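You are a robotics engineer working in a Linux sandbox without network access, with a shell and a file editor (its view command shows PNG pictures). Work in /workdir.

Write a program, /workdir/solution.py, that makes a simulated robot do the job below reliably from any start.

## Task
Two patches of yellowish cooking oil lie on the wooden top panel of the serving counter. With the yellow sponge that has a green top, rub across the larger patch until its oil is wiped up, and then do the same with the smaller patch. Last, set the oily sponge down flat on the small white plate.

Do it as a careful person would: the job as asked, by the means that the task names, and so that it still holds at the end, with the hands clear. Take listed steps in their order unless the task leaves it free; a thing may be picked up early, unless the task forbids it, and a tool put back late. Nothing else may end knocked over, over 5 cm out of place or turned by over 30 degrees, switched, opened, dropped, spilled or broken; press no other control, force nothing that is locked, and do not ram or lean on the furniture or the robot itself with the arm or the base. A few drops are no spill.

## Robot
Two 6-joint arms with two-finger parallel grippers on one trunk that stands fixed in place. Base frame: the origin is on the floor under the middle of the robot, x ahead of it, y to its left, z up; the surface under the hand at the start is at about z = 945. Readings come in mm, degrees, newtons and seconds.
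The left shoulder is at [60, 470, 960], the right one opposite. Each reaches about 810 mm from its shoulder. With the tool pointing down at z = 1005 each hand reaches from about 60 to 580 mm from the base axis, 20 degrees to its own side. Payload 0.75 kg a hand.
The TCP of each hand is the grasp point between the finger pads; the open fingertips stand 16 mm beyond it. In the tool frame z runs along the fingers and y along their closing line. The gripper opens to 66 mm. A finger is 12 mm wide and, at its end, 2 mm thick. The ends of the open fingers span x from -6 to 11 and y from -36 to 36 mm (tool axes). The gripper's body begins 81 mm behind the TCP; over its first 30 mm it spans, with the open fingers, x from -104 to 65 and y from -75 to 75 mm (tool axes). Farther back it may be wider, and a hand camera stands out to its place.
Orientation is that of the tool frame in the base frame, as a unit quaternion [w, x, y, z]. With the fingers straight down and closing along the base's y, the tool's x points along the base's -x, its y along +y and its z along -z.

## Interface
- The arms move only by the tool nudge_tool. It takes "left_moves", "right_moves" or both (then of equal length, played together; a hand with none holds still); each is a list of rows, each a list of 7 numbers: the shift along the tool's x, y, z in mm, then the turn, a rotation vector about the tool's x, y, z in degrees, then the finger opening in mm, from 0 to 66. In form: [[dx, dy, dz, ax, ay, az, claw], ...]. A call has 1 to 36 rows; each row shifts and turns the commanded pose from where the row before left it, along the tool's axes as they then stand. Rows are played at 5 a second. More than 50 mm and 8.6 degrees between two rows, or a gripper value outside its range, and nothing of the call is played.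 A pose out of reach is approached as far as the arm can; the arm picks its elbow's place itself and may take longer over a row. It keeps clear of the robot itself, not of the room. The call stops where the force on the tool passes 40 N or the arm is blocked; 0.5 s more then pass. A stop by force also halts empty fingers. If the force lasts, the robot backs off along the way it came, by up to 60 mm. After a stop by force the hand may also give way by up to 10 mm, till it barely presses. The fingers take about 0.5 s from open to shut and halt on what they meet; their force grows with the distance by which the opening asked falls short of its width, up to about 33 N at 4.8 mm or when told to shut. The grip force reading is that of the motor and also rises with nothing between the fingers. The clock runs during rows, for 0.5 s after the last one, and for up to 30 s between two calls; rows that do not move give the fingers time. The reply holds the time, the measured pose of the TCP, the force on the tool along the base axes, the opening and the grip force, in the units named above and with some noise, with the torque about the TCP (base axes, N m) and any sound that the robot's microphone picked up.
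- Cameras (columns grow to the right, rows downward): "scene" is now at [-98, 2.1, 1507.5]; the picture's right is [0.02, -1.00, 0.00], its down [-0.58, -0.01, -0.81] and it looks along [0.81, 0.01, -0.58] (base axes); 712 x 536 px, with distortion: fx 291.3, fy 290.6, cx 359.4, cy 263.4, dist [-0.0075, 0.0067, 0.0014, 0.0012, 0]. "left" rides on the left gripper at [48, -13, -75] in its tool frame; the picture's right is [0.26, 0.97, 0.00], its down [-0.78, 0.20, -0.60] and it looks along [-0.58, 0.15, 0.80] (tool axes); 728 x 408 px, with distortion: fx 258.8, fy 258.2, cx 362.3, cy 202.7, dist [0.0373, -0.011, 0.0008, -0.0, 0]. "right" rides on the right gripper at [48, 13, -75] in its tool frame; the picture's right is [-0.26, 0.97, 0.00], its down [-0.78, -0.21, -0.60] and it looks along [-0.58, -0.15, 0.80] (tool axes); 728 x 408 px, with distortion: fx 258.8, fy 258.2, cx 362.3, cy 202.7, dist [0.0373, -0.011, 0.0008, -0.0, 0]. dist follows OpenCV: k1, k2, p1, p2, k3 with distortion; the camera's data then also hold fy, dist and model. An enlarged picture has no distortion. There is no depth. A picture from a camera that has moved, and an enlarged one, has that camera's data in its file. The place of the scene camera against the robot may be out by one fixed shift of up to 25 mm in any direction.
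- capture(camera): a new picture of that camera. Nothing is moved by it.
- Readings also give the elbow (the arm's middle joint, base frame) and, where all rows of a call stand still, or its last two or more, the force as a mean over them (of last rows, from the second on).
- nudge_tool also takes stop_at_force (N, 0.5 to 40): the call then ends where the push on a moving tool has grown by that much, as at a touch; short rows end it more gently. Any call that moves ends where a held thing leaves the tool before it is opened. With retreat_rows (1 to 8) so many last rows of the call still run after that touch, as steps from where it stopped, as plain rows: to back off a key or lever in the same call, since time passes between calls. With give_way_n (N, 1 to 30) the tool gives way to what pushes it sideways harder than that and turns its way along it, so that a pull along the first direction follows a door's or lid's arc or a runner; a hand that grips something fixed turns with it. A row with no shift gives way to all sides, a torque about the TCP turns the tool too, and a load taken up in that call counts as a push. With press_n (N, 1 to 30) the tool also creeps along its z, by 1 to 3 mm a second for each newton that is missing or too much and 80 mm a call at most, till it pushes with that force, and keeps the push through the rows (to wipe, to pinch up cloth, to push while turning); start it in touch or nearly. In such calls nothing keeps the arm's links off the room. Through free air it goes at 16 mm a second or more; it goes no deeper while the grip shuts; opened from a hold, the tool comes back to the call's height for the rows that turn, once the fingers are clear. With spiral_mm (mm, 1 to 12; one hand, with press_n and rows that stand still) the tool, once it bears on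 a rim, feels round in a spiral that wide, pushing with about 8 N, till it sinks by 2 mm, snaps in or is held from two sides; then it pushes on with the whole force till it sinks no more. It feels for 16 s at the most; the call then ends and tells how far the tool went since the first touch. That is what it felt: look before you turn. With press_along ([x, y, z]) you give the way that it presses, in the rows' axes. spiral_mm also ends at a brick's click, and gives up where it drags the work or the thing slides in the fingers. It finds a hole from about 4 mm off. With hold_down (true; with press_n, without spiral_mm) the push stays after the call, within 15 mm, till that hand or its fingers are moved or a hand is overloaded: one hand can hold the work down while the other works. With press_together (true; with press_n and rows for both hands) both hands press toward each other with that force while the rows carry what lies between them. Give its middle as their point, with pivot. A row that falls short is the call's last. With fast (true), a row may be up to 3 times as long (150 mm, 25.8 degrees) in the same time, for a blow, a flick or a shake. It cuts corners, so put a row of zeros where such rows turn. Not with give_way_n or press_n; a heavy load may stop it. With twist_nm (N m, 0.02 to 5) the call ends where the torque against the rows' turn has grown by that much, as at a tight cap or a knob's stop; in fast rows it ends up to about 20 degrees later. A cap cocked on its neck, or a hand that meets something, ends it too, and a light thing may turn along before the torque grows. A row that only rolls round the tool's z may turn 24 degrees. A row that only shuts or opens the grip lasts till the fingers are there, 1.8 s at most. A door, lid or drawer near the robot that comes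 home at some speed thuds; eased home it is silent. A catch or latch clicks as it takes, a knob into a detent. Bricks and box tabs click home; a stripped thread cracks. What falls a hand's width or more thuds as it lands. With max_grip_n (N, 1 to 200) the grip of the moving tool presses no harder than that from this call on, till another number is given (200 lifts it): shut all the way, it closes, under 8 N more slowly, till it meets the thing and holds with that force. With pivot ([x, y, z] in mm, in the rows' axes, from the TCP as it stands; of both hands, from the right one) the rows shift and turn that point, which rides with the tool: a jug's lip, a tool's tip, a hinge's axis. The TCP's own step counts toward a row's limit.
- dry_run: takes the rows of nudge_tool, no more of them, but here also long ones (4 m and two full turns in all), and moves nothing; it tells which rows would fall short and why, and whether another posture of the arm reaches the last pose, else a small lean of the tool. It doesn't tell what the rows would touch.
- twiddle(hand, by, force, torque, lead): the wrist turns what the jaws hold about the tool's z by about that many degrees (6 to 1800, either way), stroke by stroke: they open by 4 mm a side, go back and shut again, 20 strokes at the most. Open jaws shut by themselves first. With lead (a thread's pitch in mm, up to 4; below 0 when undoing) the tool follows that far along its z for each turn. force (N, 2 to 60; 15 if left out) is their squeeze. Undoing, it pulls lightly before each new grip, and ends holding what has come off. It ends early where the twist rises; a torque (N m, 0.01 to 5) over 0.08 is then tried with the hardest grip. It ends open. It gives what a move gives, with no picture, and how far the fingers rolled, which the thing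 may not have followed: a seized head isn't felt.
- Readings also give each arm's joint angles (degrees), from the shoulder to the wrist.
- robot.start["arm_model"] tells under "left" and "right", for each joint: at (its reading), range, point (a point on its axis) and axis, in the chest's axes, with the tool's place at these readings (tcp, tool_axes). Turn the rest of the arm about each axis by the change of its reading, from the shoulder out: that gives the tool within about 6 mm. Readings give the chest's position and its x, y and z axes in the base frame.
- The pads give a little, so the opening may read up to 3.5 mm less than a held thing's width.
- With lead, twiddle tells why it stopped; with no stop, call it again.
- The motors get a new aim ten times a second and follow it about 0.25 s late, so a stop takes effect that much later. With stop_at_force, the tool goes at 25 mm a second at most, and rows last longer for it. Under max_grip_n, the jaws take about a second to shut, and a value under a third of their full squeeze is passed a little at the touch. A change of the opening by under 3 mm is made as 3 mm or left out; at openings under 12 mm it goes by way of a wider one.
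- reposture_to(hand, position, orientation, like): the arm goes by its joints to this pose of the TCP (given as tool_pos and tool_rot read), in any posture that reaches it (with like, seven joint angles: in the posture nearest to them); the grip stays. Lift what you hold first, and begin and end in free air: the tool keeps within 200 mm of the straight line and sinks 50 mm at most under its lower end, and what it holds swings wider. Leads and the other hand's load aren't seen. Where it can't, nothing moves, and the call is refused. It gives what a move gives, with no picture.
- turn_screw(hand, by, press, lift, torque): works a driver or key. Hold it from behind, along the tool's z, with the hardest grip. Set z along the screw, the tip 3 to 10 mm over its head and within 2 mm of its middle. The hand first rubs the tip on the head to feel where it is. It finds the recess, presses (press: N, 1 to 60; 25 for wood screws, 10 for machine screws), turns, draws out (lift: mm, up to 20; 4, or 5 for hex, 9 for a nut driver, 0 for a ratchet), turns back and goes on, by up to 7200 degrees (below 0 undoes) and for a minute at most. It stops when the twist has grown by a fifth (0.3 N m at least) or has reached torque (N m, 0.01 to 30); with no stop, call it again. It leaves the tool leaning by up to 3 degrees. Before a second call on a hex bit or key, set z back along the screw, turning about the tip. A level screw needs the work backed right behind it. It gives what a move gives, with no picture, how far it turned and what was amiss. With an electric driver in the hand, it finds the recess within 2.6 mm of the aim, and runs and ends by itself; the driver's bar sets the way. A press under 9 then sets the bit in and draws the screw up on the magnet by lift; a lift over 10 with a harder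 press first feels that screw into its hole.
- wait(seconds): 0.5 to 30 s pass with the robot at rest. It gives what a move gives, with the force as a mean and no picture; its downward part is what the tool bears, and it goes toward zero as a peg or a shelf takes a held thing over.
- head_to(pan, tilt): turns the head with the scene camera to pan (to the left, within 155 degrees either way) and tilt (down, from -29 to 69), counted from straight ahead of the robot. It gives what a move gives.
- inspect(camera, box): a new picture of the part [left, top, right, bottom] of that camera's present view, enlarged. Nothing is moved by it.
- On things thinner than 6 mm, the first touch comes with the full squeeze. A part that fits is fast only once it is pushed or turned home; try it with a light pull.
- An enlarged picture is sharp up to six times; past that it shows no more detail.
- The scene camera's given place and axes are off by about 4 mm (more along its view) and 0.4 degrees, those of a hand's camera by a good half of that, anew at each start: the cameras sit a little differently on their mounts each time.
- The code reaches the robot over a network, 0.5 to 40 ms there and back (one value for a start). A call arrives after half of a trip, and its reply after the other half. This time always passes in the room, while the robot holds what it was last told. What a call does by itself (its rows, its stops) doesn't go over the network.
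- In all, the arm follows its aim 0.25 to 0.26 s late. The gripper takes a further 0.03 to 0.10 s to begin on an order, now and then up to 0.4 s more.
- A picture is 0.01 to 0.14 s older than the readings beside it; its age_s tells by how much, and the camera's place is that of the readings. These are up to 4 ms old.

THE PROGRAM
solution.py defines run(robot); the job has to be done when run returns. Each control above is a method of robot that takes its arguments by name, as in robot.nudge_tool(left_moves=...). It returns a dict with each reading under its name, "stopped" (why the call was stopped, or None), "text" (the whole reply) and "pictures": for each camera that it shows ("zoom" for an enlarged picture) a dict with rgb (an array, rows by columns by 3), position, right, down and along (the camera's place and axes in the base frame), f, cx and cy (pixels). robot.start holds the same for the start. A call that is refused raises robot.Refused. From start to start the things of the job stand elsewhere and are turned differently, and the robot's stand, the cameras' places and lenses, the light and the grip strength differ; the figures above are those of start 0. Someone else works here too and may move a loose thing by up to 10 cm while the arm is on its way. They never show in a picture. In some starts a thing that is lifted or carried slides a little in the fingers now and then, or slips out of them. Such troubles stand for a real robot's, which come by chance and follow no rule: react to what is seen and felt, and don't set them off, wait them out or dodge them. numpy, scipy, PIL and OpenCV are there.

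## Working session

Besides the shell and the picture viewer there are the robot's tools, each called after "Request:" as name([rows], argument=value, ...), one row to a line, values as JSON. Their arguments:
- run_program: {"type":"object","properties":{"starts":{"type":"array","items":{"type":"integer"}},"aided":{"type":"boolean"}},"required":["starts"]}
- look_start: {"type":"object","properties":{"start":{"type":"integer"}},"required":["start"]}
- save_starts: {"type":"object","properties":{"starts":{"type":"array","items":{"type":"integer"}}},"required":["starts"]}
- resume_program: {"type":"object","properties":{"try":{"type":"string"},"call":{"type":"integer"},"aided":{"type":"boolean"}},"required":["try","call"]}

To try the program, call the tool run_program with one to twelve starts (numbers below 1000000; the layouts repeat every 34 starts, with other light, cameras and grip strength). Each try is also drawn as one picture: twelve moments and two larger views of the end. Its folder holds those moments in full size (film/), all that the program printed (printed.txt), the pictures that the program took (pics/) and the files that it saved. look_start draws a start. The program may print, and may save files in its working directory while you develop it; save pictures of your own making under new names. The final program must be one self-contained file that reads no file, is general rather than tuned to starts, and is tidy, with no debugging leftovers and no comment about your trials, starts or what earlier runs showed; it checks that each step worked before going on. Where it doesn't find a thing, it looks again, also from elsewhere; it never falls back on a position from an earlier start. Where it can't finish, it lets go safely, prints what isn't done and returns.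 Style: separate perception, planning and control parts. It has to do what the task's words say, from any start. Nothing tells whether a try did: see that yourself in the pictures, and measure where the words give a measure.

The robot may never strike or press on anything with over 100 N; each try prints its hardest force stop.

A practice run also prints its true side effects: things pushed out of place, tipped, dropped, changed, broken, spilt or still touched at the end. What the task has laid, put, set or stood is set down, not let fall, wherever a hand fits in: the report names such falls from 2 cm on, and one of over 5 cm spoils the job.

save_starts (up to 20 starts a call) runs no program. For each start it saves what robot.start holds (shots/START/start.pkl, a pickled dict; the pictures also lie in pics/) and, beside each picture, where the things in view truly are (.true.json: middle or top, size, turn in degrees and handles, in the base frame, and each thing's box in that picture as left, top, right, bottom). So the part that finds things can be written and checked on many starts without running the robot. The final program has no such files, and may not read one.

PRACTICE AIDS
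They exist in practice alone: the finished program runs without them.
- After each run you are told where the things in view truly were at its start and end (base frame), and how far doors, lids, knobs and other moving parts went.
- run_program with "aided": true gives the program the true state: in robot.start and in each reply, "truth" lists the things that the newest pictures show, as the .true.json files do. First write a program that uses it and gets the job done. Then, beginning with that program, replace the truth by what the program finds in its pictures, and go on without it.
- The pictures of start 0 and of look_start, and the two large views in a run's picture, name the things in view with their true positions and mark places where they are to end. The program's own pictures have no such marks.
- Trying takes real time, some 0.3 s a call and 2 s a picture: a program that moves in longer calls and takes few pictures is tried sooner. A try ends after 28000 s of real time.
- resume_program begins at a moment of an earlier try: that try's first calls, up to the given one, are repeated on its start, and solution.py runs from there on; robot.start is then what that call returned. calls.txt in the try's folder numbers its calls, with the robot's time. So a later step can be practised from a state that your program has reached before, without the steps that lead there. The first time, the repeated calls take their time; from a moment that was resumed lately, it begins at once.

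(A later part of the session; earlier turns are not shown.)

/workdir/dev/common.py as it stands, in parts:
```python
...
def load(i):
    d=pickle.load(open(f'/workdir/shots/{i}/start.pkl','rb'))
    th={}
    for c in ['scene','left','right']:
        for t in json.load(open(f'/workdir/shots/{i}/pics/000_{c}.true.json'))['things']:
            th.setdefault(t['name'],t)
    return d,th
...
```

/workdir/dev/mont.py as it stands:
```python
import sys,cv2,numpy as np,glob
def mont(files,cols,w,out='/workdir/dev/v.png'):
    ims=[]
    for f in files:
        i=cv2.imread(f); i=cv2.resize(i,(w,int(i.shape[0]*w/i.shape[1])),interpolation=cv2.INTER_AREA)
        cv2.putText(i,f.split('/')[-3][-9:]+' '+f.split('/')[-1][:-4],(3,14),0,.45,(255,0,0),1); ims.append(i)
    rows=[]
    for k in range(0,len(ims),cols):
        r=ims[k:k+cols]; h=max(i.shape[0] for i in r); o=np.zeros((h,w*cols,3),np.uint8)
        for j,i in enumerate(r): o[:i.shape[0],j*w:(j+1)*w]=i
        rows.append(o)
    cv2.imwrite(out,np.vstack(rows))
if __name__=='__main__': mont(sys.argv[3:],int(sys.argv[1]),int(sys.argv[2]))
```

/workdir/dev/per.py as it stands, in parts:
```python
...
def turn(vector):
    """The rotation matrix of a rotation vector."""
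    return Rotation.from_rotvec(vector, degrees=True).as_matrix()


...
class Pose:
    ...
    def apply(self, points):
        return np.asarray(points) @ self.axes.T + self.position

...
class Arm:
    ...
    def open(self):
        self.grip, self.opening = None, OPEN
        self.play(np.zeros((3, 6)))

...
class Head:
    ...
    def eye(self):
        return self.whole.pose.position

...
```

```bash
cd /workdir/dev; ls ../runs/016_start7; cat > a7.py <<'EOF'
from per import *
import pickle,sys
np.set_printoptions(precision=2,suppress=True,linewidth=220)
def jac(m,q):
    at=np.array(m['at']); P=np.array(m['point']); A=np.array(m['axis']); T=Pose(np.zeros(3),np.eye(3)); pts=[];axs=[]
    for k in (0,1,3,4,5,6):
        p=T.apply(P[k]); a=T.axes@A[k]; pts.append(p); axs.append(a)
        R=turn(a*(q[k]-at[k])); T=Pose(p-R@p,R)@T
    tcp=T.apply(np.array(m['tcp']))
    J=np.array([np.r_[np.radians(1)*np.cross(a,tcp-p),a] for p,a in zip(pts,axs)]).T
    return J,tcp
for s in sys.argv[1:]:
    model,log=pickle.load(open(f'../runs/016_start{s}/log.pkl','rb'))
    for n,l in enumerate(log):
        q=np.array(l['q']); J,tcp=jac(model[l['hand']],q)
        e=np.r_[l['cmd'][0]-l['pose'][0],Rotation.from_matrix(l['cmd'][1]@l['pose'][1].T).as_rotvec(degrees=True)]
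        dq=np.linalg.solve(J,e)
        tau=J[:3].T@np.array(l['F'])/np.radians(1)/1000+J[3:].T@np.array(l['T'])
        print(l['hand'][0],n,q[[0,1,3,4,5,6]].round(1),'lag',dq,'tau',tau,'dpos',e[:3].round(1),'fk',(tcp+[0,0,960]-l['pose'][0]).round(0))
EOF
python3 a7.py 7 | head -140
```

```text
calls.txt
film
film.png
log.pkl
pics
printed.txt
solution.py
l 0 [14.7  4.2 79.9  0.8 86.1 -0.2] lag [ 0.31  1.13 -1.61 -0.7   0.39  0.18] tau [ 0.27 -0.25  1.74  0.    1.75  0.01] dpos [ 5.7 -1.3  0.9] fk [-0. -0. -0.]
l 1 [14.6  4.7 77.8  0.8 87.6 -0.3] lag [ 0.34  0.92 -1.48 -0.69  0.59  0.19] tau [0.7  1.56 5.09 0.18 2.89 0.04] dpos [ 4.1 -1.1  1.5] fk [ 0. -0. -0.]
l 2 [14.6  4.9 76.1  0.8 89.2 -0.3] lag [ 0.33  1.   -1.6  -0.7   0.63  0.28] tau [0.22 1.59 5.14 0.01 2.94 0.05] dpos [ 4.4 -1.1  1.6] fk [-0.  0. -0.]
l 3 [14.5  5.4 73.9  0.8 90.9 -0.3] lag [ 0.49  0.75 -1.29 -0.73  0.46  0.31] tau [0.82 1.56 4.97 0.24 2.89 0.03] dpos [ 3.2 -1.9  1.7] fk [-0. -0. -0.]
l 4 [14.5  5.4 75.2  0.8 89.6 -0.3] lag [ 0.5   0.45 -0.74 -0.75  0.09  0.32] tau [ 0.51 -1.97 -2.88  0.18 -0.95  0.01] dpos [ 2.4 -1.7  0.9] fk [ 0. -0.  0.]
l 5 [14.5  5.4 76.5  0.8 88.3 -0.3] lag [ 0.53  0.25 -0.2  -0.73 -0.13  0.25] tau [ 0.21 -1.46 -2.48 -0.02 -0.89 -0.  ] dpos [ 1.2 -1.7 -0.6] fk [ 0. -1. -0.]
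l 6 [14.5  5.4 78.   0.8 86.8 -0.3] lag [ 0.53 -0.05  0.15 -0.86 -0.29  0.27] tau [ 0.16 -2.17 -2.93  0.   -0.87 -0.02] dpos [ 0.2 -1.  -0.4] fk [ 0. -0.  0.]
l 7 [14.4  5.4 80.   0.8 85.1 -0.4] lag [ 0.57 -0.18 -0.11 -0.89 -0.12  0.33] tau [ 0.21 -1.26 -3.03  0.05 -1.42  0.04] dpos [ 0.1 -1.1  2. ] fk [0. 0. 0.]
l 8 [14.4  5.4 81.5  0.8 83.8 -0.4] lag [ 0.6  -0.35  0.27 -0.91 -0.45  0.39] tau [ 0.2  -1.57 -3.64  0.03 -1.69  0.03] dpos [-0.3 -1.2  1.2] fk [-0.  0. -1.]
l 9 [14.4  5.4 83.2  0.8 82.1 -0.5] lag [ 0.57 -0.4   0.06 -0.81 -0.32  0.38] tau [-0.02 -1.22 -3.51 -0.06 -1.75  0.03] dpos [-0.2 -1.4  2.7] fk [ 0.  0. -0.]
l 10 [14.4  5.4 82.4  0.8 83.2 -0.5] lag [ 0.58 -0.33 -0.74 -0.85  0.06  0.48] tau [0.21 2.03 3.48 0.02 1.35 0.04] dpos [ 1.2 -1.6  6.6] fk [ 0.  0. -0.]
l 11 [14.4  5.4 80.8  0.8 84.7 -0.5] lag [ 0.56 -0.19 -0.79 -0.82  0.21  0.46] tau [-0.49  1.88  3.7  -0.32  1.6  -0.01] dpos [ 1.  -1.5  5.8] fk [ 0.  0. -0.]
l 12 [14.4  5.4 79.1  0.8 86.1 -0.5] lag [ 0.54 -0.08 -0.81 -0.79  0.34  0.42] tau [-0.22  1.73  4.34 -0.2   2.19 -0.01] dpos [ 0.7 -1.4  5. ] fk [ 0.  0. -0.]
l 13 [14.5  4.5 81.1  0.8 85.9 -0.5] lag [ 0.56 -1.5   0.07 -0.89  0.09  0.44] tau [-0.54 -0.55 -4.86 -0.31 -3.12  0.03] dpos [-3.8  0.  10.3] fk [-0. -0.  0.]
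l 14 [14.4  4.5 80.3  0.8 86.  -0.5] lag [ 0.59 -0.32 -0.53 -0.93  0.2   0.47] tau [0.44 2.12 3.97 0.14 1.67 0.06] dpos [-0.1 -1.1  5.2] fk [ 0.  0. -0.]
l 15 [14.4  5.1 78.6  0.8 86.4 -0.5] lag [ 0.58  0.19 -0.34 -0.86  0.07  0.44] tau [ 0.02  1.9   5.23 -0.12  2.8  -0.07] dpos [ 0.8 -1.5  0.5] fk [-0.  0.  0.]
l 16 [14.4  5.1 79.6  0.8 86.4 -0.5] lag [ 0.56 -1.01  0.24 -0.85 -0.24  0.41] tau [-0.43 -1.06 -4.44 -0.24 -2.67  0.04] dpos [-2.3 -0.6  6. ] fk [-0.  0. -0.]
l 17 [14.5  4.3 81.2  0.8 86.  -0.5] lag [ 0.6  -1.47  0.16 -0.91 -0.14  0.47] tau [ 0.19 -0.14 -4.67  0.01 -3.22  0.01] dpos [-3.3 -0.3  9.7] fk [-1. -0.  0.]
l 18 [14.5  2.9 82.9  0.8 85.7 -0.4] lag [ 0.57 -1.19 -0.06 -0.9  -0.21  0.44] tau [-0.16 -0.73 -4.81 -0.1  -3.    0.03] dpos [-1.8 -0.4  8.8] fk [-0. -0. -0.]
l 19 [14.5  1.7 84.4  0.8 85.4 -0.5] lag [ 0.55 -1.18 -0.08 -0.9  -0.2   0.43] tau [ 0.2  -0.61 -4.79  0.02 -3.04  0.02] dpos [-1.7 -0.3  8.7] fk [-0. -0. -0.]
l 20 [14.5  0.5 85.7  0.8 85.2 -0.5] lag [ 0.53 -1.09 -0.11 -0.88 -0.15  0.41] tau [ 0.51 -0.57 -4.83  0.25 -3.16  0.04] dpos [-1.6 -0.1  8.1] fk [ 0. -0. -0.]
l 21 [14.4 -0.7 87.   0.8 85.1 -0.5] lag [ 0.58 -1.1   0.02 -0.89 -0.26  0.46] tau [ 0.12 -0.5  -4.77  0.03 -2.95  0.04] dpos [-1.7 -0.4  7.4] fk [-0.  0. -0.]
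l 22 [14.4 -0.7 86.3  0.8 85.1 -0.5] lag [ 0.57  0.01 -0.69 -0.83 -0.1   0.45] tau [0.31 1.87 3.89 0.06 1.66 0.03] dpos [ 2.1 -1.5  3.9] fk [-0.  0.  0.]
l 23 [14.4  0.  84.8  0.8 85.3 -0.6] lag [ 0.64  0.56 -0.59 -0.87 -0.04  0.51] tau [ 0.11  1.05  4.52 -0.04  2.55  0.05] dpos [ 2.7 -2.1 -0.4] fk [-0. -0.  0.]
l 24 [14.4  1.1 83.5  0.8 85.5 -0.6] lag [ 0.64  0.67 -0.79 -0.86  0.15  0.52] tau [ 0.12  1.29  4.87 -0.02  2.7   0.01] dpos [ 2.8 -2.2 -0.2] fk [-0. -0.  0.]
l 25 [13.8  4.7 79.   0.9 86.4 -1.2] lag [ 0.33  0.59 -0.77 -0.7   0.09  0.19] tau [0.5  1.59 5.03 0.08 2.79 0.04] dpos [ 3.1 -0.7  0.1] fk [-0. -0.  0.]
l 26 [12.9  4.9 78.8  1.1 86.5 -2. ] lag [ 0.32  0.5  -0.64 -0.7   0.03  0.18] tau [ 0.44  1.14  4.13  0.04  2.44 -0.03] dpos [ 2.8 -0.5  0. ] fk [-0. -0. -0.]
l 27 [11.9  4.9 78.8  1.2 86.5 -3.1] lag [ 0.42  0.48 -0.67 -0.72  0.07  0.28] tau [0.49 1.35 4.42 0.09 2.6  0.05] dpos [ 2.5 -1.1  0.3] fk [-0. -0.  0.]
l 28 [12.3  5.  78.6  1.2 86.5 -2.7] lag [ 0.89  0.4  -0.47 -0.92 -0.04  0.86] tau [-0.23  1.77  4.99 -0.17  2.68 -0.05] dpos [ 1.6 -3.7 -0.2] fk [0. 0. 0.]
l 29 [13.3  5.  78.6  1.2 86.6 -1.6] lag [ 0.78  0.37 -0.44 -1.01 -0.02  0.63] tau [-0.39  0.85  3.54 -0.18  2.09 -0.03] dpos [ 1.5 -2.6 -0.2] fk [-0. -0.  0.]
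l 30 [14.2  5.  78.5  1.  86.6 -0.7] lag [ 0.75  0.34 -0.32 -1.   -0.09  0.6 ] tau [-0.37  1.29  4.46 -0.12  2.53  0.01] dpos [ 1.4 -2.4 -0.6] fk [0. 0. 0.]
l 31 [15.   5.1 78.5  0.9 86.6  0.1] lag [ 0.85  0.28 -0.26 -1.02 -0.07  0.71] tau [-0.5  -0.18  0.58 -0.15  0.41 -0.02] dpos [ 0.8 -3.  -0.5] fk [-0.  0. -0.]
l 32 [16.1  5.1 78.4  0.7 86.7  1.2] lag [ 0.7   0.25 -0.19 -1.01 -0.2   0.54] tau [-0.19  1.13  3.07 -0.07  1.62 -0.04] dpos [ 1.3 -2.  -0.6] fk [-0. -0.  0.]
l 33 [16.9  5.1 78.4  0.6 86.7  1.9] lag [ 0.75  0.28 -0.25 -1.02 -0.16  0.6 ] tau [-0.57  0.46  2.15 -0.21  1.28 -0.02] dpos [ 1.2 -2.4 -0.5] fk [-0. -0.  0.]
l 34 [16.4  5.1 78.4  0.6 86.7  1.5] lag [ 0.38  0.32 -0.34 -0.94 -0.01  0.23] tau [ 0.57 -0.38  1.22  0.26  1.2   0.01] dpos [ 1.8  0.  -0.4] fk [-0.  0.  0.]
l 35 [15.5  5.1 78.4  0.6 86.7  0.5] lag [ 0.4   0.26 -0.26 -0.73 -0.08  0.37] tau [ 0.52 -0.66  0.12  0.16  0.56  0.04] dpos [ 1.4 -0.8 -0.4] fk [-0. -0.  0.]
l 36 [14.6  5.1 78.4  0.8 86.6 -0.4] lag [ 0.41  0.25 -0.22 -0.72 -0.11  0.27] tau [ 0.01 -0.9  -0.8  -0.11  0.11  0.04] dpos [ 1.4 -0.9 -0.5] fk [-0. -1.  0.]
l 37 [17.2  5.2 78.4 -5.2 86.6  1.8] lag [ 0.89  0.2  -0.02 -1.31 -0.04  0.59] tau [-0.62 -0.41  0.37 -0.22  0.34 -0.05] dpos [ 0.3 -2.1 -0.9] fk [-0. -0. -0.]
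l 38 [11.6  5.1 78.5  7.1 86.8 -2.6] lag [ 0.32  0.33 -0.24 -0.61 -0.13  0.14] tau [0.93 0.41 2.82 0.16 1.75 0.07] dpos [ 1.7 -0.6 -1.2] fk [-0. -0.  0.]
l 39 [14.3  5.2 78.5  1.1 86.5 -0.4] lag [ 0.71  0.14 -0.27 -1.1  -0.03  0.34] tau [-0.44 -0.25  0.65 -0.18  0.64 -0.06] dpos [ 0.8 -1.6  0.5] fk [-0. -0. -0.]
l 40 [14.3  9.2 72.7  0.8 94.3 -0.5] lag [ 0.62  0.44 -0.71 -0.79  0.18  0.38] tau [-0.48  1.1   4.73 -0.15  2.9   0.01] dpos [ 1.8 -2.3  0.6] fk [-0.  1.  0.]
l 41 [14.5  2.5 84.2  0.7 79.  -0.3] lag [ 0.47 -1.26  0.1  -0.61 -0.41  0.22] tau [-0.37 -0.41 -4.87 -0.07 -3.18 -0.01] dpos [-1.9 -0.9  9. ] fk [-0. -0. -0.]
l 42 [14.4  4.5 79.5  0.9 85.9 -0.4] lag [ 0.55  0.84 -1.18 -0.82  0.49  0.31] tau [-0.01  1.52  5.02  0.03  2.82 -0.03] dpos [ 3.2 -2.   0.4] fk [ 0. -0. -0.]
l 43 [14.8  4.9 79.  -0.3 86.3  5.8] lag [ 0.71  0.52 -0.9  -0.85  0.3   0.67] tau [-0.37  0.48  2.46 -0.13  1.77 -0.04] dpos [ 2.1 -2.8  1.3] fk [0. 0. 0.]
l 44 [14.2  4.9 79.   1.7 86.2 -6.8] lag [ 0.23  0.46 -0.78 -0.51  0.27  0.16] tau [ 0.25 -0.09  1.63 -0.03  1.32  0.04] dpos [ 2.3 -0.5  1. ] fk [ 0. -0. -0.]
l 45 [14.4  5.  78.8  0.9 86.4 -0.3] lag [ 0.56  0.37 -0.64 -0.84  0.21  0.19] tau [-0.61 -0.26  0.64 -0.19  0.91 -0.03] dpos [ 1.6 -1.6  0.9] fk [-0. -0.  0.]
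l 46 [14.6 24.5 58.5  0.6 59.7 -0.1] lag [ 0.38  0.22 -0.9  -0.53 -0.09  0.05] tau [-0.44  2.13  5.62 -0.28  4.24 -0.09] dpos [ 2.  -3.   4.5] fk [ 0. -0.  0.]
l 47 [14.6 24.9 56.5  0.6 61.  -0.1] lag [ 0.38  0.15 -0.93 -0.59  0.49  0.06] tau [-0.4   2.56  6.05 -0.23  4.17 -0.05] dpos [ 0.3 -2.3  4.2] fk [-0.  0. -0.]
l 48 [14.6 25.2 54.2  0.7 63.  -0.2] lag [ 0.37  0.28 -0.91 -0.62  0.33  0.16] tau [-0.02  2.66  6.1  -0.13  4.31 -0.06] dpos [ 0.9 -2.3  3. ] fk [-0. -0.  0.]
l 49 [14.6 25.9 51.6  0.7 64.9 -0.2] lag [ 0.35  0.07 -0.61 -0.59  0.23  0.11] tau [ 0.37  1.19  3.84 -0.03  3.03 -0.04] dpos [ 0.1 -1.9  3.1] fk [ 0. -0. -0.]
l 50 [14.6 25.9 53.6  0.7 63.4 -0.1] lag [ 0.4  -0.43 -0.24 -0.69 -0.1   0.18] tau [ 0.35 -2.53 -4.08  0.04 -2.47 -0.03] dpos [-0.8 -1.9  6.4] fk [-0. -0. -0.]
l 51 [14.6 25.9 55.4  0.7 61.8 -0.1] lag [ 0.38 -0.88  0.29 -0.67 -0.42  0.03] tau [-0.18 -2.72 -4.4  -0.11 -2.64 -0.04] dpos [-1.8 -1.5  8. ] fk [-0.  0. -1.]
l 52 [14.6 25.9 57.3  0.7 60.1 -0.1] lag [ 0.4  -1.21  0.43 -0.73 -0.45  0.09] tau [-0.56 -2.16 -4.45 -0.19 -2.86 -0.05] dpos [-2.6 -1.4 10.5] fk [-0. -0. -0.]
l 53 [14.8 25.9 59.4  0.6 58.2  0.1] lag [ 0.19 -1.38  0.09 -0.61 -0.08 -0.13] tau [-0.35 -2.31 -5.1  -0.06 -3.28 -0.01] dpos [-2.5  0.5 14. ] fk [-0.  0. -0.]
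l 54 [14.8 25.9 61.1  0.6 56.6  0.1] lag [ 0.21 -1.56  0.25 -0.66 -0.17 -0.08] tau [ 0.04 -2.15 -5.03 -0.02 -3.2  -0.02] dpos [-2.8  0.4 14.9] fk [-0. -0. -0.]
l 55 [14.8 25.8 63.   0.6 55.   0.1] lag [ 0.21 -1.7   0.17 -0.67 -0.3  -0.19] tau [-0.71 -1.19 -5.19 -0.24 -3.64 -0.03] dpos [-2.2  0.3 17.2] fk [-0. -0.  0.]
l 56 [14.8 25.8 61.9  0.6 56.4  0.1] lag [ 0.22 -1.53 -0.51 -0.73  0.09 -0.06] tau [ 0.56  3.85  3.61  0.07  1.36 -0.02] dpos [-1.4  0.2 19.5] fk [-0.  0. -0.]
l 57 [14.8 25.8 60.3  0.7 57.9  0.1] lag [ 0.22 -1.41 -0.56 -0.72  0.03 -0.07] tau [ 0.26  4.29  4.2  -0.02  1.72 -0.01] dpos [-1.2  0.1 18.8] fk [-0. -0. -0.]
l 58 [14.8 25.8 58.5  0.7 59.5  0. ] lag [ 0.21 -1.19 -0.67 -0.72  0.02  0.  ] tau [ 0.5   3.42  3.87  0.05  1.8  -0.02] dpos [-0.8  0.2 17.3] fk [-0. -0.  0.]
l 59 [14.8 23.7 62.3  0.6 58.2  0.1] lag [ 0.19 -2.06  0.11 -0.59 -0.26 -0.16] tau [ 0.36 -0.5  -5.54  0.05 -4.28 -0.01] dpos [-3.4  0.7 21. ] fk [-0. -0.  1.]
l 60 [14.8 23.7 61.2  0.7 58.5  0. ] lag [ 0.22 -0.51 -1.18 -0.8   0.33  0.07] tau [ 0.31  3.13  4.52 -0.05  2.43 -0.04] dpos [ 0.8 -0.1 13.2] fk [-0. -0.  0.]
l 61 [14.8 24.5 58.2  0.7 59.7  0. ] lag [ 0.22  0.29 -0.69 -0.73  0.14 -0.06] tau [ 0.55  2.3   5.8   0.06  3.99 -0.01] dpos [ 1.7 -0.5  1.7] fk [-0. -0. -0.]
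l 62 [14.8 24.5 59.4  0.7 59.3  0. ] lag [ 0.26 -1.3   0.61 -0.81 -0.52  0.1 ] tau [ 0.36 -1.77 -4.36  0.05 -2.87 -0.05] dpos [-2.6  0.4 10.2] fk [-0. -1.  0.]
l 63 [14.7 24.1 61.8  0.7 58.3 -0.1] lag [ 0.33 -2.41  0.6  -0.85 -0.39  0.16] tau [ 0.15 -1.25 -6.07 -0.04 -4.44 -0.03] dpos [-5.   0.4 21.4] fk [ 0. -0.  0.]
l 64 [14.7 22.6 63.9  0.7 57.7  0. ] lag [ 0.3  -2.29  0.68 -0.78 -0.47  0.01] tau [ 0.55 -1.23 -5.95  0.14 -4.26  0.02] dpos [-4.8  0.5 19.5] fk [-0.  0. -0.]
l 65 [14.7 20.8 66.6  0.7 56.7  0. ] lag [ 0.29 -1.95  0.07 -0.78 -0.21  0.01] tau [ 0.16 -0.39 -5.44  0.03 -4.04 -0.02] dpos [-3.4  0.2 19.6] fk [-0.  0.  1.]
l 66 [14.7 19.6 68.4  0.7 56.2  0. ] lag [ 0.3  -2.04  0.3  -0.79 -0.35  0.03] tau [-0.22 -0.79 -5.75 -0.13 -4.07 -0.03] dpos [-3.8  0.3 18.9] fk [-0.  0.  0.]
l 67 [14.7 18.3 70.3  0.8 55.5 -0.1] lag [ 0.31 -2.11  0.48 -0.84 -0.47  0.18] tau [ 1.07 -0.71 -5.44  0.23 -3.76 -0.05] dpos [-4.1  0.4 18.3] fk [-0. -0. -0.]
l 68 [14.7 18.3 69.5  0.8 55.5 -0.2] lag [ 0.36 -0.7  -0.87 -0.93  0.24  0.3 ] tau [ 0.11  3.26  4.36 -0.03  2.04  0.  ] dpos [-0.1 -0.9 12.8] fk [ 0. -0.  0.]
l 69 [14.7 18.4 67.9  0.8 56.2 -0.2] lag [ 0.37  0.6  -1.27 -0.89  0.3   0.19] tau [ 0.07  1.74  5.46 -0.02  3.51 -0.01] dpos [ 3.2 -2.   2.7] fk [-0. -1. -1.]
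l 70 [14.6 20.  65.3  0.8 57.1 -0.2] lag [ 0.35  0.41 -0.89 -0.85  0.21  0.14] tau [ 0.47  2.35  5.99  0.07  3.84 -0.05] dpos [ 2.1 -1.6  1.9] fk [ 0.  0. -0.]
l 71 [14.  23.9 59.1  1.2 59.4 -0.8] lag [ 0.27  0.85 -1.52 -0.79  0.28  0.02] tau [0.31 2.39 5.96 0.02 4.03 0.02] dpos [ 4.1 -1.5  1.6] fk [0. 0. 0.]
l 72 [13.3 24.1 58.9  1.8 59.5 -1.7] lag [ 0.23  0.66 -1.31 -0.63  0.24 -0.06] tau [ 0.61  2.82  6.4   0.    4.26 -0.04] dpos [ 3.4 -1.3  2.1] fk [-0. -0. -0.]
l 73 [12.5 24.3 58.7  2.3 59.5 -2.6] lag [ 0.36  0.57 -1.18 -0.84  0.21  0.13] tau [ 0.56  1.99  5.7  -0.02  3.99 -0.02] dpos [ 2.8 -1.9  2.2] fk [ 0. -0. -1.]
l 74 [13.  24.6 58.   2.  59.8 -2. ] lag [ 0.6   0.32 -0.67 -1.08  0.07  0.28] tau [-0.32  2.38  6.01 -0.08  4.12  0.04] dpos [ 1.2 -3.4  1.3] fk [ 0. -0. -0.]
l 75 [13.8 24.6 58.   1.4 59.9 -1.1] lag [ 0.48  0.13 -0.35 -0.92 -0.17  0.24] tau [-0.46  0.79  2.96 -0.09  2.22 -0.  ] dpos [ 0.9 -2.5  1.5] fk [-0.  0. -0.]
l 76 [14.6 24.6 57.9  0.8 59.9 -0.1] lag [ 0.46  0.1  -0.3  -0.92 -0.18  0.21] tau [-0.37  0.5   2.76 -0.05  2.2   0.02] dpos [ 0.8 -2.3  1.5] fk [-0. -0.  0.]
l 77 [15.2 24.7 57.9  0.4 59.9  0.6] lag [ 0.46  0.06 -0.2  -0.92 -0.23  0.22] tau [-0.39  2.02  4.82 -0.06  3.26  0.01] dpos [ 0.6 -2.3  1.3] fk [-0.  1. -1.]
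l 78 [16.1 24.7 57.8 -0.2 60.   1.5] lag [ 0.39  0.13 -0.33 -0.88 -0.15  0.14] tau [-0.16  2.44  5.9   0.05  4.02  0.02] dpos [ 0.9 -1.8  1.4] fk [-0. -0. -0.]
l 79 [16.8 24.7 57.7 -0.8 60.   2.4] lag [ 0.37  0.13 -0.35 -0.74 -0.15  0.09] tau [-0.37 -0.1   0.76 -0.    0.69  0.04] dpos [ 0.9 -2.   1.5] fk [-0. -0.  1.]
l 80 [16.3 24.7 57.8 -0.4 60.   1.8] lag [ 0.13  0.07 -0.27 -0.57 -0.17 -0.19] tau [ 0.69  0.07  1.14  0.06  0.96 -0.06] dpos [1.2 0.  1.6] fk [-0. -0. -0.]
l 81 [15.7 24.7 57.8  0.  60.   1.1] lag [-0.01  0.05 -0.22 -0.47 -0.21 -0.34] tau [ 0.66 -1.69 -0.47  0.07  0.29 -0.04] dpos [1.5 1.1 1.5] fk [-0.  0. -0.]
l 82 [14.8 24.7 57.9  0.6 59.9  0.1] lag [ 0.15 -0.01 -0.22 -0.59 -0.26 -0.16] tau [ 0.84 -2.86 -3.45  0.18 -1.65  0.01] dpos [ 1.2 -0.1  2.3] fk [-0.  0.  0.]
l 83 [16.4 24.7 58.2 -5.7 59.7  0.9] lag [ 0.48  0.05 -0.57 -0.97  0.07  0.25] tau [-0.92 -1.5  -1.3  -0.25 -0.47  0.01] dpos [ 0.6 -2.4  3.8] fk [-0.  0.  1.]
l 84 [12.8 24.7 58.3  7.7 59.8 -1.5] lag [ 0.19  0.16 -0.68 -0.79 -0.02  0.08] tau [ 0.62  1.65  4.98 -0.15  3.53  0.  ] dpos [1.9 0.  3. ] fk [ 0.  0. -0.]
l 85 [14.4 24.7 58.   1.  59.9 -0.4] lag [ 0.59 -0.02 -0.38 -1.15 -0.22  0.38] tau [-0.47 -0.92 -0.35 -0.07  0.28 -0.02] dpos [ 0.7 -2.9  3.4] fk [-0.  0.  1.]
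l 86 [14.4 29.8 47.2  1.2 71.4 -0.4] lag [ 0.61  0.43 -0.92 -1.23  0.21  0.37] tau [ 0.18  3.5   6.79  0.06  5.07 -0.02] dpos [ 1.4 -2.7  1.4] fk [-0. -0. -0.]
l 87 [14.5 22.7 66.4  0.9 49.3 -0.2] lag [ 0.53 -2.13  0.43 -0.94 -0.72  0.15] tau [-0.52 -0.78 -5.49 -0.14 -3.8  -0.03] dpos [-3.9 -2.1 20.8] fk [ 0. -0. -0.]
l 88 [14.5 24.3 58.7  0.8 59.2 -0.2] lag [ 0.47  0.32 -0.91 -0.74  0.45  0.1 ] tau [-0.46  3.18  6.47 -0.08  4.18  0.02] dpos [ 0.7 -3.   2.3] fk [-1.  0. -0.]
l 89 [16.  24.5 58.2 -4.3 59.8  8. ] lag [ 0.56  0.37 -0.83 -1.06  0.3   0.59] tau [-1.12  2.27  5.76 -0.11  3.96  0.01] dpos [ 1.1 -3.   1.8] fk [-0. -0.  0.]
l 90 [13.1 24.7 58.   6.1 60.  -8.9] lag [ 0.32  0.26 -0.72 -0.86  0.09  0.23] tau [ 0.68  2.17  5.84 -0.11  4.08 -0.03] dpos [ 1.6 -1.2  2.1] fk [ 0.  0. -0.]
l 91 [14.5 24.7 57.9  0.9 59.6 -0.4] lag [ 0.54  0.04 -0.4  -0.97  0.12  0.33] tau [-0.24 -2.75 -3.38  0.   -1.68 -0.01] dpos [-0.1 -2.8  2.2] fk [-0. -0.  1.]
l 92 [14.5 49.  16.6  0.9 72.6 -0.1] lag [   0.58   69.5  -136.18   -1.27   63.62    1.13] tau [-0.32 -0.42  1.22 -0.04  2.41 -0.01] dpos [ 45.5 -15.5   3. ] fk [-0. -1. -0.]
l 93 [14.5 50.1 13.8  0.9 74.3 -0.1] lag [   0.56  154.29 -308.16   -1.64  150.78    2.62] tau [-0.37 -1.03  0.02 -0.1   0.94 -0.02] dpos [ 46.4 -15.4   7.8] fk [-0. -0. -0.]
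l 94 [14.5 50.1 13.7  0.9 74.5 -0.1] lag [   0.56  175.28 -351.9    -1.73  173.38    2.96] tau [ 0.33 -1.07 -0.27  0.1   0.45 -0.02] dpos [ 46.7 -15.4  16.1] fk [-0. -0.  0.]
l 95 [14.5 50.2 12.8  0.9 75.1 -0.1] lag [   0.55  302.55 -609.42   -2.22  303.87    5.08] tau [-0.12 -1.22 -0.24 -0.01  0.67 -0.03] dpos [ 48.3 -15.8  20. ] fk [ 0. -0. -0.]
l 96 [14.5 47.1 24.7  0.9 68.6  0. ] lag [  0.54  33.51 -70.83  -1.03  32.02   0.58] tau [-0.55 -0.99 -4.45 -0.15 -5.56 -0.  ] dpos [ 44.7 -15.3  45.1] fk [-0. -0. -1.]
l 97 [14.5 45.  30.3  0.9 65.1  0. ] lag [  0.55  23.59 -50.93  -0.99  21.91   0.34] tau [ 0.08 -2.59 -6.29  0.   -6.3  -0.02] dpos [ 45.8 -15.7  45.8] fk [ 0. -1.  0.]
l 98 [14.5 44.1 33.4  0.9 62.9  0. ] lag [  0.54  19.93 -43.43  -1.1   18.22   0.34] tau [-0.37 -2.27 -6.27 -0.04 -6.09  0.02] dpos [ 45.7 -15.2  44.3] fk [-0.  0. -1.]
l 99 [14.5 42.6 37.5  0.9 60.2 -0.1] lag [  0.49  17.26 -37.93  -0.99  15.38   0.39] tau [ 0.07 -1.63 -6.28 -0.04 -6.02 -0.02] dpos [ 47.6 -15.5  44. ] fk [0. 0. 0.]
l 100 [14.5 42.2 39.7  0.8 58.4  0. ] lag [  0.47  15.55 -34.52  -0.94  13.68   0.22] tau [-0.14 -1.74 -6.34 -0.03 -5.8  -0.01] dpos [ 47.3 -15.4  43.4] fk [0. 1. 0.]
l 101 [14.5 41.4 42.7  0.8 56.3 -0.1] lag [  0.48  14.34 -32.08  -0.96  12.46   0.25] tau [ 0.16 -1.01 -5.98 -0.01 -5.47 -0.02] dpos [ 48.7 -15.8  43.3] fk [ 0.  1. -0.]
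l 102 [14.5 41.4 40.9  0.9 57.7 -0.1] lag [  0.51  15.72 -34.4   -1.13  13.64   0.47] tau [-0.21  3.85  3.46 -0.15  1.64 -0.03] dpos [ 48.9 -15.7  41.4] fk [0. 0. 0.]
l 103 [14.6 41.4 37.5  0.9 60.2 -0.1] lag [  0.48  18.68 -38.06  -1.1   15.34   0.45] tau [ 0.31  3.85  5.02 -0.01  3.48 -0.06] dpos [ 49.3 -15.6  29.5] fk [-0. -1. -0.]
l 104 [14.6 41.4 34.4  0.9 62.4 -0.1] lag [  0.52  21.99 -42.79  -1.14  17.6    0.5 ] tau [ 0.35  3.15  6.    0.    5.21 -0.03] dpos [ 50.4 -16.2  19.7] fk [-0. -1.  0.]
l 105 [14.6 39.1 41.8  0.9 59.3 -0.1] lag [  0.5   14.21 -31.19  -1.14  11.8    0.51] tau [-0.19 -1.96 -6.57 -0.1  -5.78 -0.02] dpos [ 46.  -14.7  40.9] fk [-0. -1.  0.]
l 106 [14.6 39.1 38.7  0.9 60.6 -0.1] lag [  0.45  18.35 -35.64  -0.99  13.86   0.38] tau [ 0.46  3.31  5.91  0.03  4.67 -0.05] dpos [ 50.  -15.7  21. ] fk [-0. -0.  0.]
l 107 [14.6 41.9 33.2  0.9 63.1 -0.2] lag [  0.49  22.66 -43.97  -1.15  18.1    0.58] tau [-0.68  3.41  6.22 -0.21  5.44 -0.01] dpos [ 49.9 -15.6  18.5] fk [-0. -1.  0.]
l 108 [14.6 41.7 37.5  0.9 61.2 -0.1] lag [  0.49  16.47 -36.14  -1.14  14.38   0.51] tau [-0.62 -1.87 -6.27 -0.2  -5.9  -0.02] dpos [ 45.7 -14.6  42.7] fk [-0. -1. -1.]
l 109 [14.6 39.4 41.6  0.9 59.3 -0.1] lag [  0.48  14.14 -31.45  -1.13  12.14   0.5 ] tau [-0.86 -1.41 -6.27 -0.25 -5.75 -0.01] dpos [ 45.4 -14.4  42.7] fk [-0. -0. -0.]
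l 110 [14.6 37.2 45.5  0.9 57.5 -0.1] lag [  0.43  12.59 -28.22  -0.91  10.55   0.27] tau [ 0.11 -1.44 -6.17 -0.01 -5.3  -0.  ] dpos [ 45.6 -14.5  42.2] fk [ 0. -0. -0.]
l 111 [14.6 35.5 48.2  0.9 56.5 -0.1] lag [  0.43  11.36 -25.45  -0.93   8.91   0.27] tau [ 0.34 -0.85 -5.94  0.04 -5.14 -0.04] dpos [ 45.2 -14.3  40.7] fk [ 0. -0. -0.]
l 112 [14.6 33.4 51.6  0.9 55.1 -0.1] lag [  0.46  10.64 -23.77  -1.08   8.07   0.36] tau [ 0.12 -0.83 -5.88 -0.04 -4.85 -0.03] dpos [ 45.8 -14.4  39.9] fk [-0. -0.  0.]
l 113 [14.6 31.8 54.3  0.9 54.  -0.1] lag [  0.46   9.87 -22.09  -1.08   7.15   0.36] tau [-0.03 -1.33 -5.94 -0.07 -4.57 -0.03] dpos [ 45.6 -14.2  39.1] fk [-0. -0. -0.]
l 114 [14.6 31.8 52.6  0.9 54.5 -0.1] lag [  0.43  12.11 -24.15  -1.01   8.11   0.24] tau [ 0.21  3.57  5.17 -0.04  3.08 -0.03] dpos [ 49.2 -15.1  27.6] fk [ 0. -0. -0.]
l 115 [14.6 33.1 49.1  0.9 56.  -0.2] lag [  0.48  13.76 -26.02  -1.12   9.2    0.46] tau [0.46 2.91 6.17 0.06 4.43 0.02] dpos [ 49.5 -15.4  19.3] fk [-0. -0. -0.]
l 116 [14.6 34.5 46.7  0.9 56.9 -0.2] lag [  0.46  14.84 -28.21  -1.11  10.17   0.42] tau [-0.4   2.52  6.21 -0.15  4.79  0.01] dpos [ 50.6 -15.6  19.9] fk [-0. -0.  1.]
l 117 [14.1 41.9 33.4  1.3 62.9 -0.7] lag [  0.35  22.38 -43.67  -1.05  18.07   0.46] tau [ 1.09  3.47  6.14  0.13  5.3  -0.05] dpos [ 49.8 -14.1  19.6] fk [-0. -0.  0.]
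l 118 [13.6 42.1 33.   1.8 63.1 -1.3] lag [  0.28  22.88 -44.63  -1.21  18.68   0.74] tau [ 0.63  0.37  1.94  0.06  2.1  -0.04] dpos [ 50.1 -12.6  19.1] fk [-0. -1.  0.]
l 119 [12.8 42.1 33.1  2.3 63.1 -2.1] lag [  0.52  22.9  -44.65  -1.4   18.66   1.08] tau [-0.12 -0.41  0.97 -0.15  1.38 -0.03] dpos [ 49.9 -14.4  19.1] fk [-0. -1. -1.]
l 120 [13.  42.1 33.4  2.2 63.  -1.8] lag [  0.84  22.19 -43.65  -1.53  17.99   1.33] tau [-0.43  2.51  4.36 -0.1   3.71 -0.01] dpos [ 48.9 -17.6  21.6] fk [-0.  0. -0.]
l 121 [13.7 42.1 33.4  1.7 63.  -1.1] lag [  0.76  22.24 -43.77  -1.47  18.08   1.19] tau [-0.38 -1.69 -1.51 -0.01 -0.75  0.01] dpos [ 48.9 -17.3  21.8] fk [-0. -0.  0.]
l 122 [14.4 42.2 34.   1.1 62.5 -0.3] lag [  0.61  21.53 -43.15  -1.28  17.94   0.67] tau [-1.13 -2.92 -3.75 -0.19 -2.7   0.05] dpos [ 48.6 -16.2  26. ] fk [ 0.  0. -0.]
l 123 [15.1 42.2 34.1  0.6 62.5  0.4] lag [  0.56  21.49 -43.23  -1.22  17.96   0.44] tau [-0.71  2.16  3.12 -0.11  2.38  0.03] dpos [ 48.7 -16.3  27. ] fk [-0. -0. -0.]
l 124 [15.7 42.2 34.1  0.1 62.5  1.1] lag [  0.49  21.57 -43.39  -1.12  18.06   0.17] tau [-1.   -2.03 -2.38 -0.13 -1.58  0.07] dpos [ 48.9 -16.1  27.1] fk [0. 0. 0.]
l 125 [16.3 42.2 34.1 -0.3 62.5  1.7] lag [  0.52  21.5  -43.28  -0.98  17.97   0.01] tau [-0.76  0.51  0.18 -0.11 -0.07  0.02] dpos [ 48.5 -17.1  27.3] fk [-0. -0.  0.]
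l 126 [16.1 42.2 33.8 -0.2 62.7  1.5] lag [  0.13  21.87 -43.68  -0.69  18.16  -0.36] tau [ 1.16  3.74  5.62  0.23  4.47 -0.04] dpos [ 49.7 -13.6  25.5] fk [-0. -1.  0.]
l 127 [15.5 42.2 33.7  0.3 62.7  0.9] lag [  0.06  21.64 -43.04  -0.84  17.74  -0.11] tau [ 0.49  3.92  5.93  0.04  4.75 -0.01] dpos [ 49.7 -11.9  24.3] fk [ 0.  0. -0.]
l 128 [14.8 42.2 33.7  0.8 62.7  0.1] lag [  0.26  21.81 -43.48  -1.02  18.1    0.31] tau [ 0.15 -3.12 -3.48 -0.03 -2.3  -0.01] dpos [ 49.3 -13.3  24.7] fk [-0. -0.  0.]
l 129 [16.1 42.2 34.3 -4.9 62.2 -0.2] lag [  0.42  21.11 -42.65  -0.37  17.74  -1.82] tau [ 0.1  -3.17 -4.11 -0.01 -3.02  0.03] dpos [ 48.3 -15.2  28. ] fk [-0. -0.  1.]
l 130 [13.2 42.1 34.   6.6 62.3 -0.1] lag [  0.31  21.5  -42.85  -1.66  17.79   2.82] tau [ 0.56 -1.06 -1.22  0.07 -0.77 -0.04] dpos [ 48.8 -13.3  24.1] fk [-0.  0.  1.]
l 131 [14.4 42.2 33.6  1.1 62.6 -0.3] lag [  0.65  22.01 -43.75  -1.27  18.42   0.73] tau [0.26 3.58 5.76 0.13 4.76 0.01] dpos [ 48.1 -16.6  23.6] fk [-0. -0.  0.]
l 132 [14.6 50.1 16.8  0.6 74.9  0.1] lag [   0.44  104.5  -210.47   -0.92  105.29    1.15] tau [-0.58 -2.73 -2.   -0.06 -1.09  0.  ] dpos [ 49.4 -16.   22.3] fk [-0. -0. -0.]
l 133 [14.6 35.3 53.   0.8 43.7 -0.3] lag [  0.41  12.37 -28.55  -0.99  13.31   0.62] tau [ 0.07 -0.78 -5.51 -0.13 -4.2  -0.13] dpos [ 47.3 -15.2  44.2] fk [ 0.  0. -0.]
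l 134 [14.6 37.9 41.9  0.8 56.  -0.4] lag [  0.42  20.05 -39.35  -1.05  18.59   0.71] tau [ 0.54  2.53  5.98 -0.03  4.84 -0.1 ] dpos [ 51.6 -15.8  20.2] fk [-0.  0.  0.]
l 135 [16.1 38.3 41.1 -5.5 56.5  8.6] lag [  0.43  20.53 -40.25   0.24  19.13  -1.91] tau [-0.1  -3.21 -2.9  -0.02 -1.34  0.06] dpos [ 50.8 -16.9  19.6] fk [ 0. -0.  1.]
l 136 [13.3 38.2 41.4  7.  56.3 -8.8] lag [  0.31  20.33 -40.    -2.22  19.03   2.84] tau [ 0.61 -0.48  1.1   0.07  1.33 -0.06] dpos [ 51.4 -13.8  19.8] fk [-0. -1.  1.]
l 137 [14.4 38.3 42.1  1.3 55.7 -1. ] lag [  0.68  19.42 -39.2   -1.65  18.65   1.51] tau [-0.38 -2.68 -3.74 -0.01 -2.44  0.01] dpos [ 50.2 -17.   25.8] fk [-0. -0.  0.]
l 138 [ -5.7 -30.9 104.3   0.9 107.2  -5.4] lag [ 7.    8.87 -8.93 -0.83 -0.58  6.64] tau [ 0.23  0.09 -3.38  0.41 -2.22  0.02] dpos [ 48.1 -14.8  16.2] fk [0. 0. 0.]
r 139 [14.8  4.8 78.5  0.6 86.9 -0.3] lag [ 0.21  0.56 -0.27 -0.58 -0.39  0.18] tau [ 0.12  0.85  4.12 -0.06  3.1   0.02] dpos [ 3.4  0.4 -2.3] fk [-0.  0. -0.]Traceback (most recent call last):
  File "/workdir/dev/a7.py", line 19, in <module>
    print(l['hand'][0],n,q[[0,1,3,4,5,6]].round(1),'lag',dq,'tau',tau,'dpos',e[:3].round(1),'fk',(tcp+[0,0,960]-l['pose'][0]).round(0))
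    ~~~~~^^^^^^^^^^^^^^^^^^^^^^^^^^^^^^^^^^^^^^^^^^^^^^^^^^^^^^^^^^^^^^^^^^^^^^^^^^^^^^^^^^^^^^^^^^^^^^^^^^^^^^^^^^^^^^^^^^^^^^^^^^^^^^
BrokenPipeError: [Errno 32] Broken pipe
```

View /workdir/runs/016_start10/film.png

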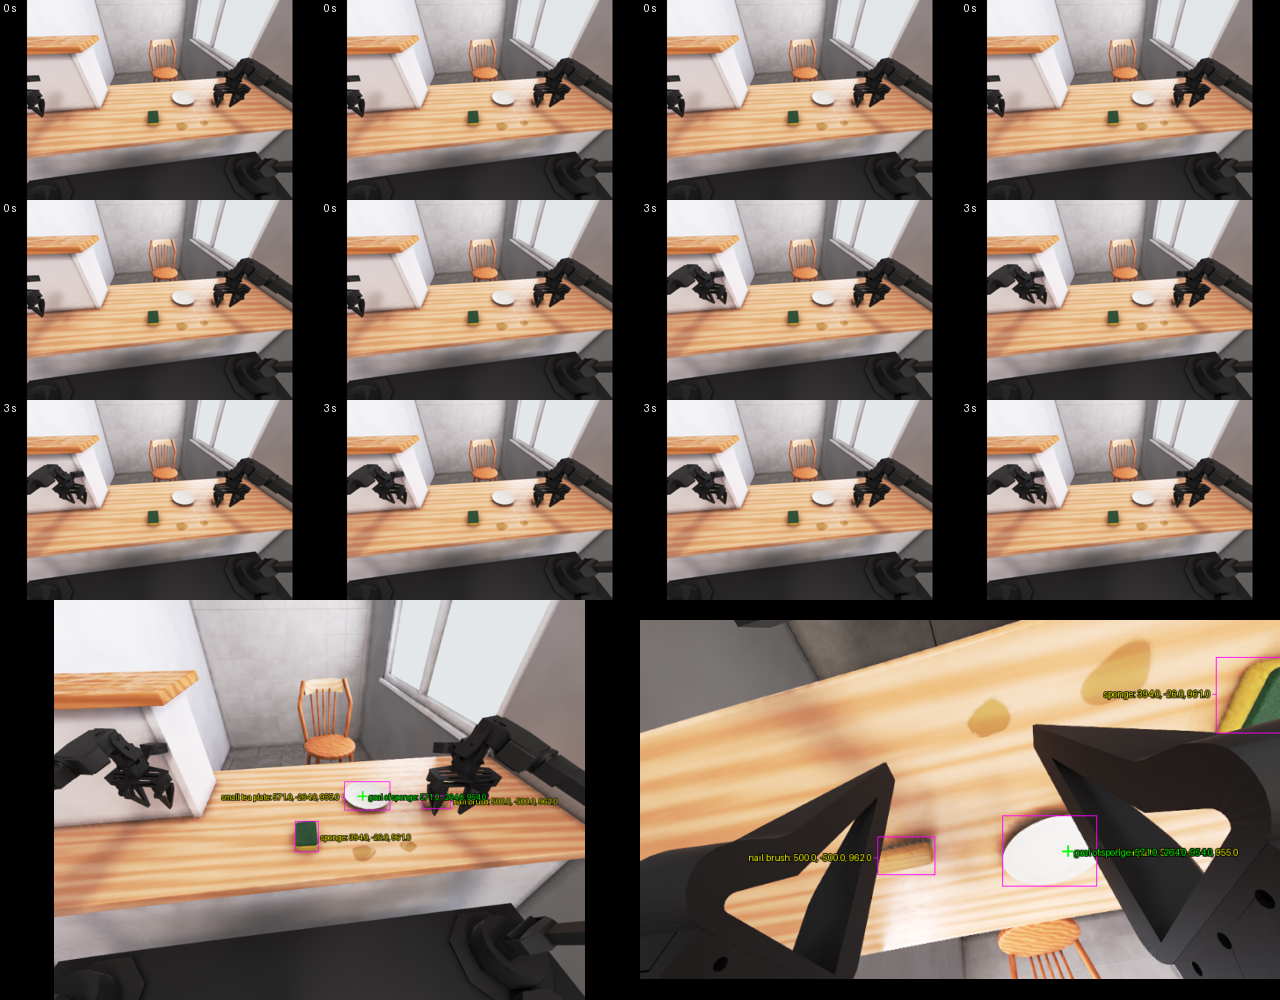

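```bash
cd /workdir/dev; python3 - <<'EOF'
import pickle,numpy as np
for s in (7,23):
    model,log=pickle.load(open(f'../runs/016_start{s}/log.pkl','rb'))
    for h in ('left','right'):
        L=[(l['q'][3],np.linalg.norm(l['F'])) for l in log if l['hand']==h]
        print(s,h,[(b,round(max([f for q,f in L if b<=q<b+5],default=0))) for b in range(10,75,5)])
EOF
cat common.py; python3 - <<'EOF'
import sys; sys.path.insert(0,'/workdir/dev')
from t1 import *
import pickle
lay=pickle.load(open('/workdir/dev/layouts.pkl','rb'))
for i in range(34):
    d,th=load(i); print(i,th['nail brush']['centre'][:2],np.round(lay[i]['sponge'][:2]),np.round(d['left_tool_pos']),end=' | ' if i%2==0 else '\n')
EOF
```

```text
7 left [(10, 8), (15, 16), (20, 33), (25, 0), (30, 37), (35, 36), (40, 34), (45, 32), (50, 30), (55, 23), (60, 25), (65, 24), (70, 22)]
7 right [(10, 10), (15, 3), (20, 34), (25, 39), (30, 39), (35, 38), (40, 36), (45, 33), (50, 30), (55, 30), (60, 28), (65, 26), (70, 19)]
23 left [(10, 7), (15, 11), (20, 32), (25, 12), (30, 39), (35, 39), (40, 37), (45, 35), (50, 32), (55, 27), (60, 29), (65, 26), (70, 24)]
23 right [(10, 9), (15, 17), (20, 32), (25, 39), (30, 39), (35, 38), (40, 36), (45, 35), (50, 32), (55, 26), (60, 27), (65, 26), (70, 25)]
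import pickle, json, numpy as np, cv2, os
def load(i):
    d=pickle.load(open(f'/workdir/shots/{i}/start.pkl','rb'))
    th={}
    for c in ['scene','left','right']:
        for t in json.load(open(f'/workdir/shots/{i}/pics/000_{c}.true.json'))['things']:
            th.setdefault(t['name'],t)
    return d,th
def project(p,P):
    P=np.asarray(P,float); R=np.array([p['right'],p['down'],p['along']])
    c=(P-p['position'])@R.T
    x=c[...,0]/c[...,2]; y=c[...,1]/c[...,2]
    k=p.get('dist')
    if k is not None:
        r2=x*x+y*y; s=1+k[0]*r2+k[1]*r2*r2+k[4]*r2**3
        x,y=x*s+2*k[2]*x*y+k[3]*(r2+2*x*x), y*s+k[2]*(r2+2*y*y)+2*k[3]*x*y
    return np.stack([p['f']*x+p['cx'],p.get('fy',p['f'])*y+p['cy']],-1)
def ortho(p,x0,x1,y0,y1,z,s=1.0):
    xs=np.arange(x1,x0,-s); ys=np.arange(y1,y0,-s)
    X,Y=np.meshgrid(xs,ys,indexing='ij')
    uv=project(p,np.stack([X,Y,np.full_like(X,z,dtype=float)],-1)).astype(np.float32)
    return cv2.remap(p['rgb'],uv[...,0],uv[...,1],cv2.INTER_CUBIC),xs,ys
0 [500.0, -300.0] [356. 199.] [ 311.  171. 1128.] | 1 [500.0, -450.0] [394.  71.] [ 397.  470. 1125.]
2 [550.0, -350.0] [395. 138.] [ 276.   90. 1128.] | 3 [500.0, -400.0] [303.  72.] [ 397.  470. 1125.]
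4 [500.0, -500.0] [460. -29.] [ 300.  470. 1160.] | 5 [550.0, -250.0] [457. 244.] [ 306.  179. 1157.]
6 [500.0, -400.0] [306. 124.] [ 281.   73. 1127.] | 7 [550.0, -350.0] [479. 190.] [ 273.   99. 1128.]
8 [500.0, -500.0] [381. -58.] [ 397.  470. 1126.] | 9 [550.0, -500.0] [405. -24.] [ 397.  470. 1125.]
10 [500.0, -500.0] [394. -26.] [ 301.  470. 1158.] | 11 [600.0, -400.0] [391.  79.] [ 397.  470. 1124.]
12 [500.0, -200.0] [336. 260.] [ 280.  217. 1154.] | 13 [550.0, -500.0] [373.  66.] [ 301.  470. 1172.]
14 [500.0, -400.0] [388. 164.] [ 275.   95. 1128.] | 15 [650.0, -250.0] [469. 272.] [ 236.  673. 1123.]
16 [600.0, -400.0] [404.  41.] [ 274.   95. 1128.] | 17 [500.0, -300.0] [306. 229.] [ 262.  126. 1156.]
18 [550.0, -500.0] [442. -41.] [ 300.  470. 1158.] | 19 [500.0, -400.0] [311. 168.] [ 286.   53. 1127.]
20 [550.0, -450.0] [347.  10.] [ 397.  470. 1124.] | 21 [500.0, -300.0] [300. 134.] [ 263.  124. 1128.]
22 [500.0, -300.0] [298. 247.] [ 302.  186. 1129.] | 23 [600.0, -400.0] [556.  53.] [ 368.  667. 1115.]
24 [500.0, -300.0] [356. 208.] [ 260.  130. 1129.] | 25 [500.0, -450.0] [413.  93.] [ 301.  470. 1172.]
26 [650.0, -250.0] [504. 268.] [ 313.  166. 1128.] | 27 [550.0, -500.0] [415.  59.] [ 397.  470. 1126.]
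28 [500.0, -300.0] [328. 217.] [ 258.  133. 1128.] | 29 [550.0, -450.0] [364.  -6.] [ 397.  470. 1125.]
30 [500.0, -400.0] [380.  30.] [ 397.  470. 1125.] | 31 [500.0, -200.0] [429. 269.] [ 322.  268. 1129.]
32 [650.0, -250.0] [503. 188.] [ 291.  202. 1129.] | 33 [550.0, -400.0] [379.  91.] [ 300.  470. 1158.]
```

```bash
cd /workdir; python3 dev/mont.py 2 800 runs/013_start10/pics/00[4-7]_scene.png runs/013_start32/pics/006_scene.png; ls runs/013_start10/pics | grep scene
```

```text
000_scene.json
000_scene.png
004_scene.json
004_scene.png
```

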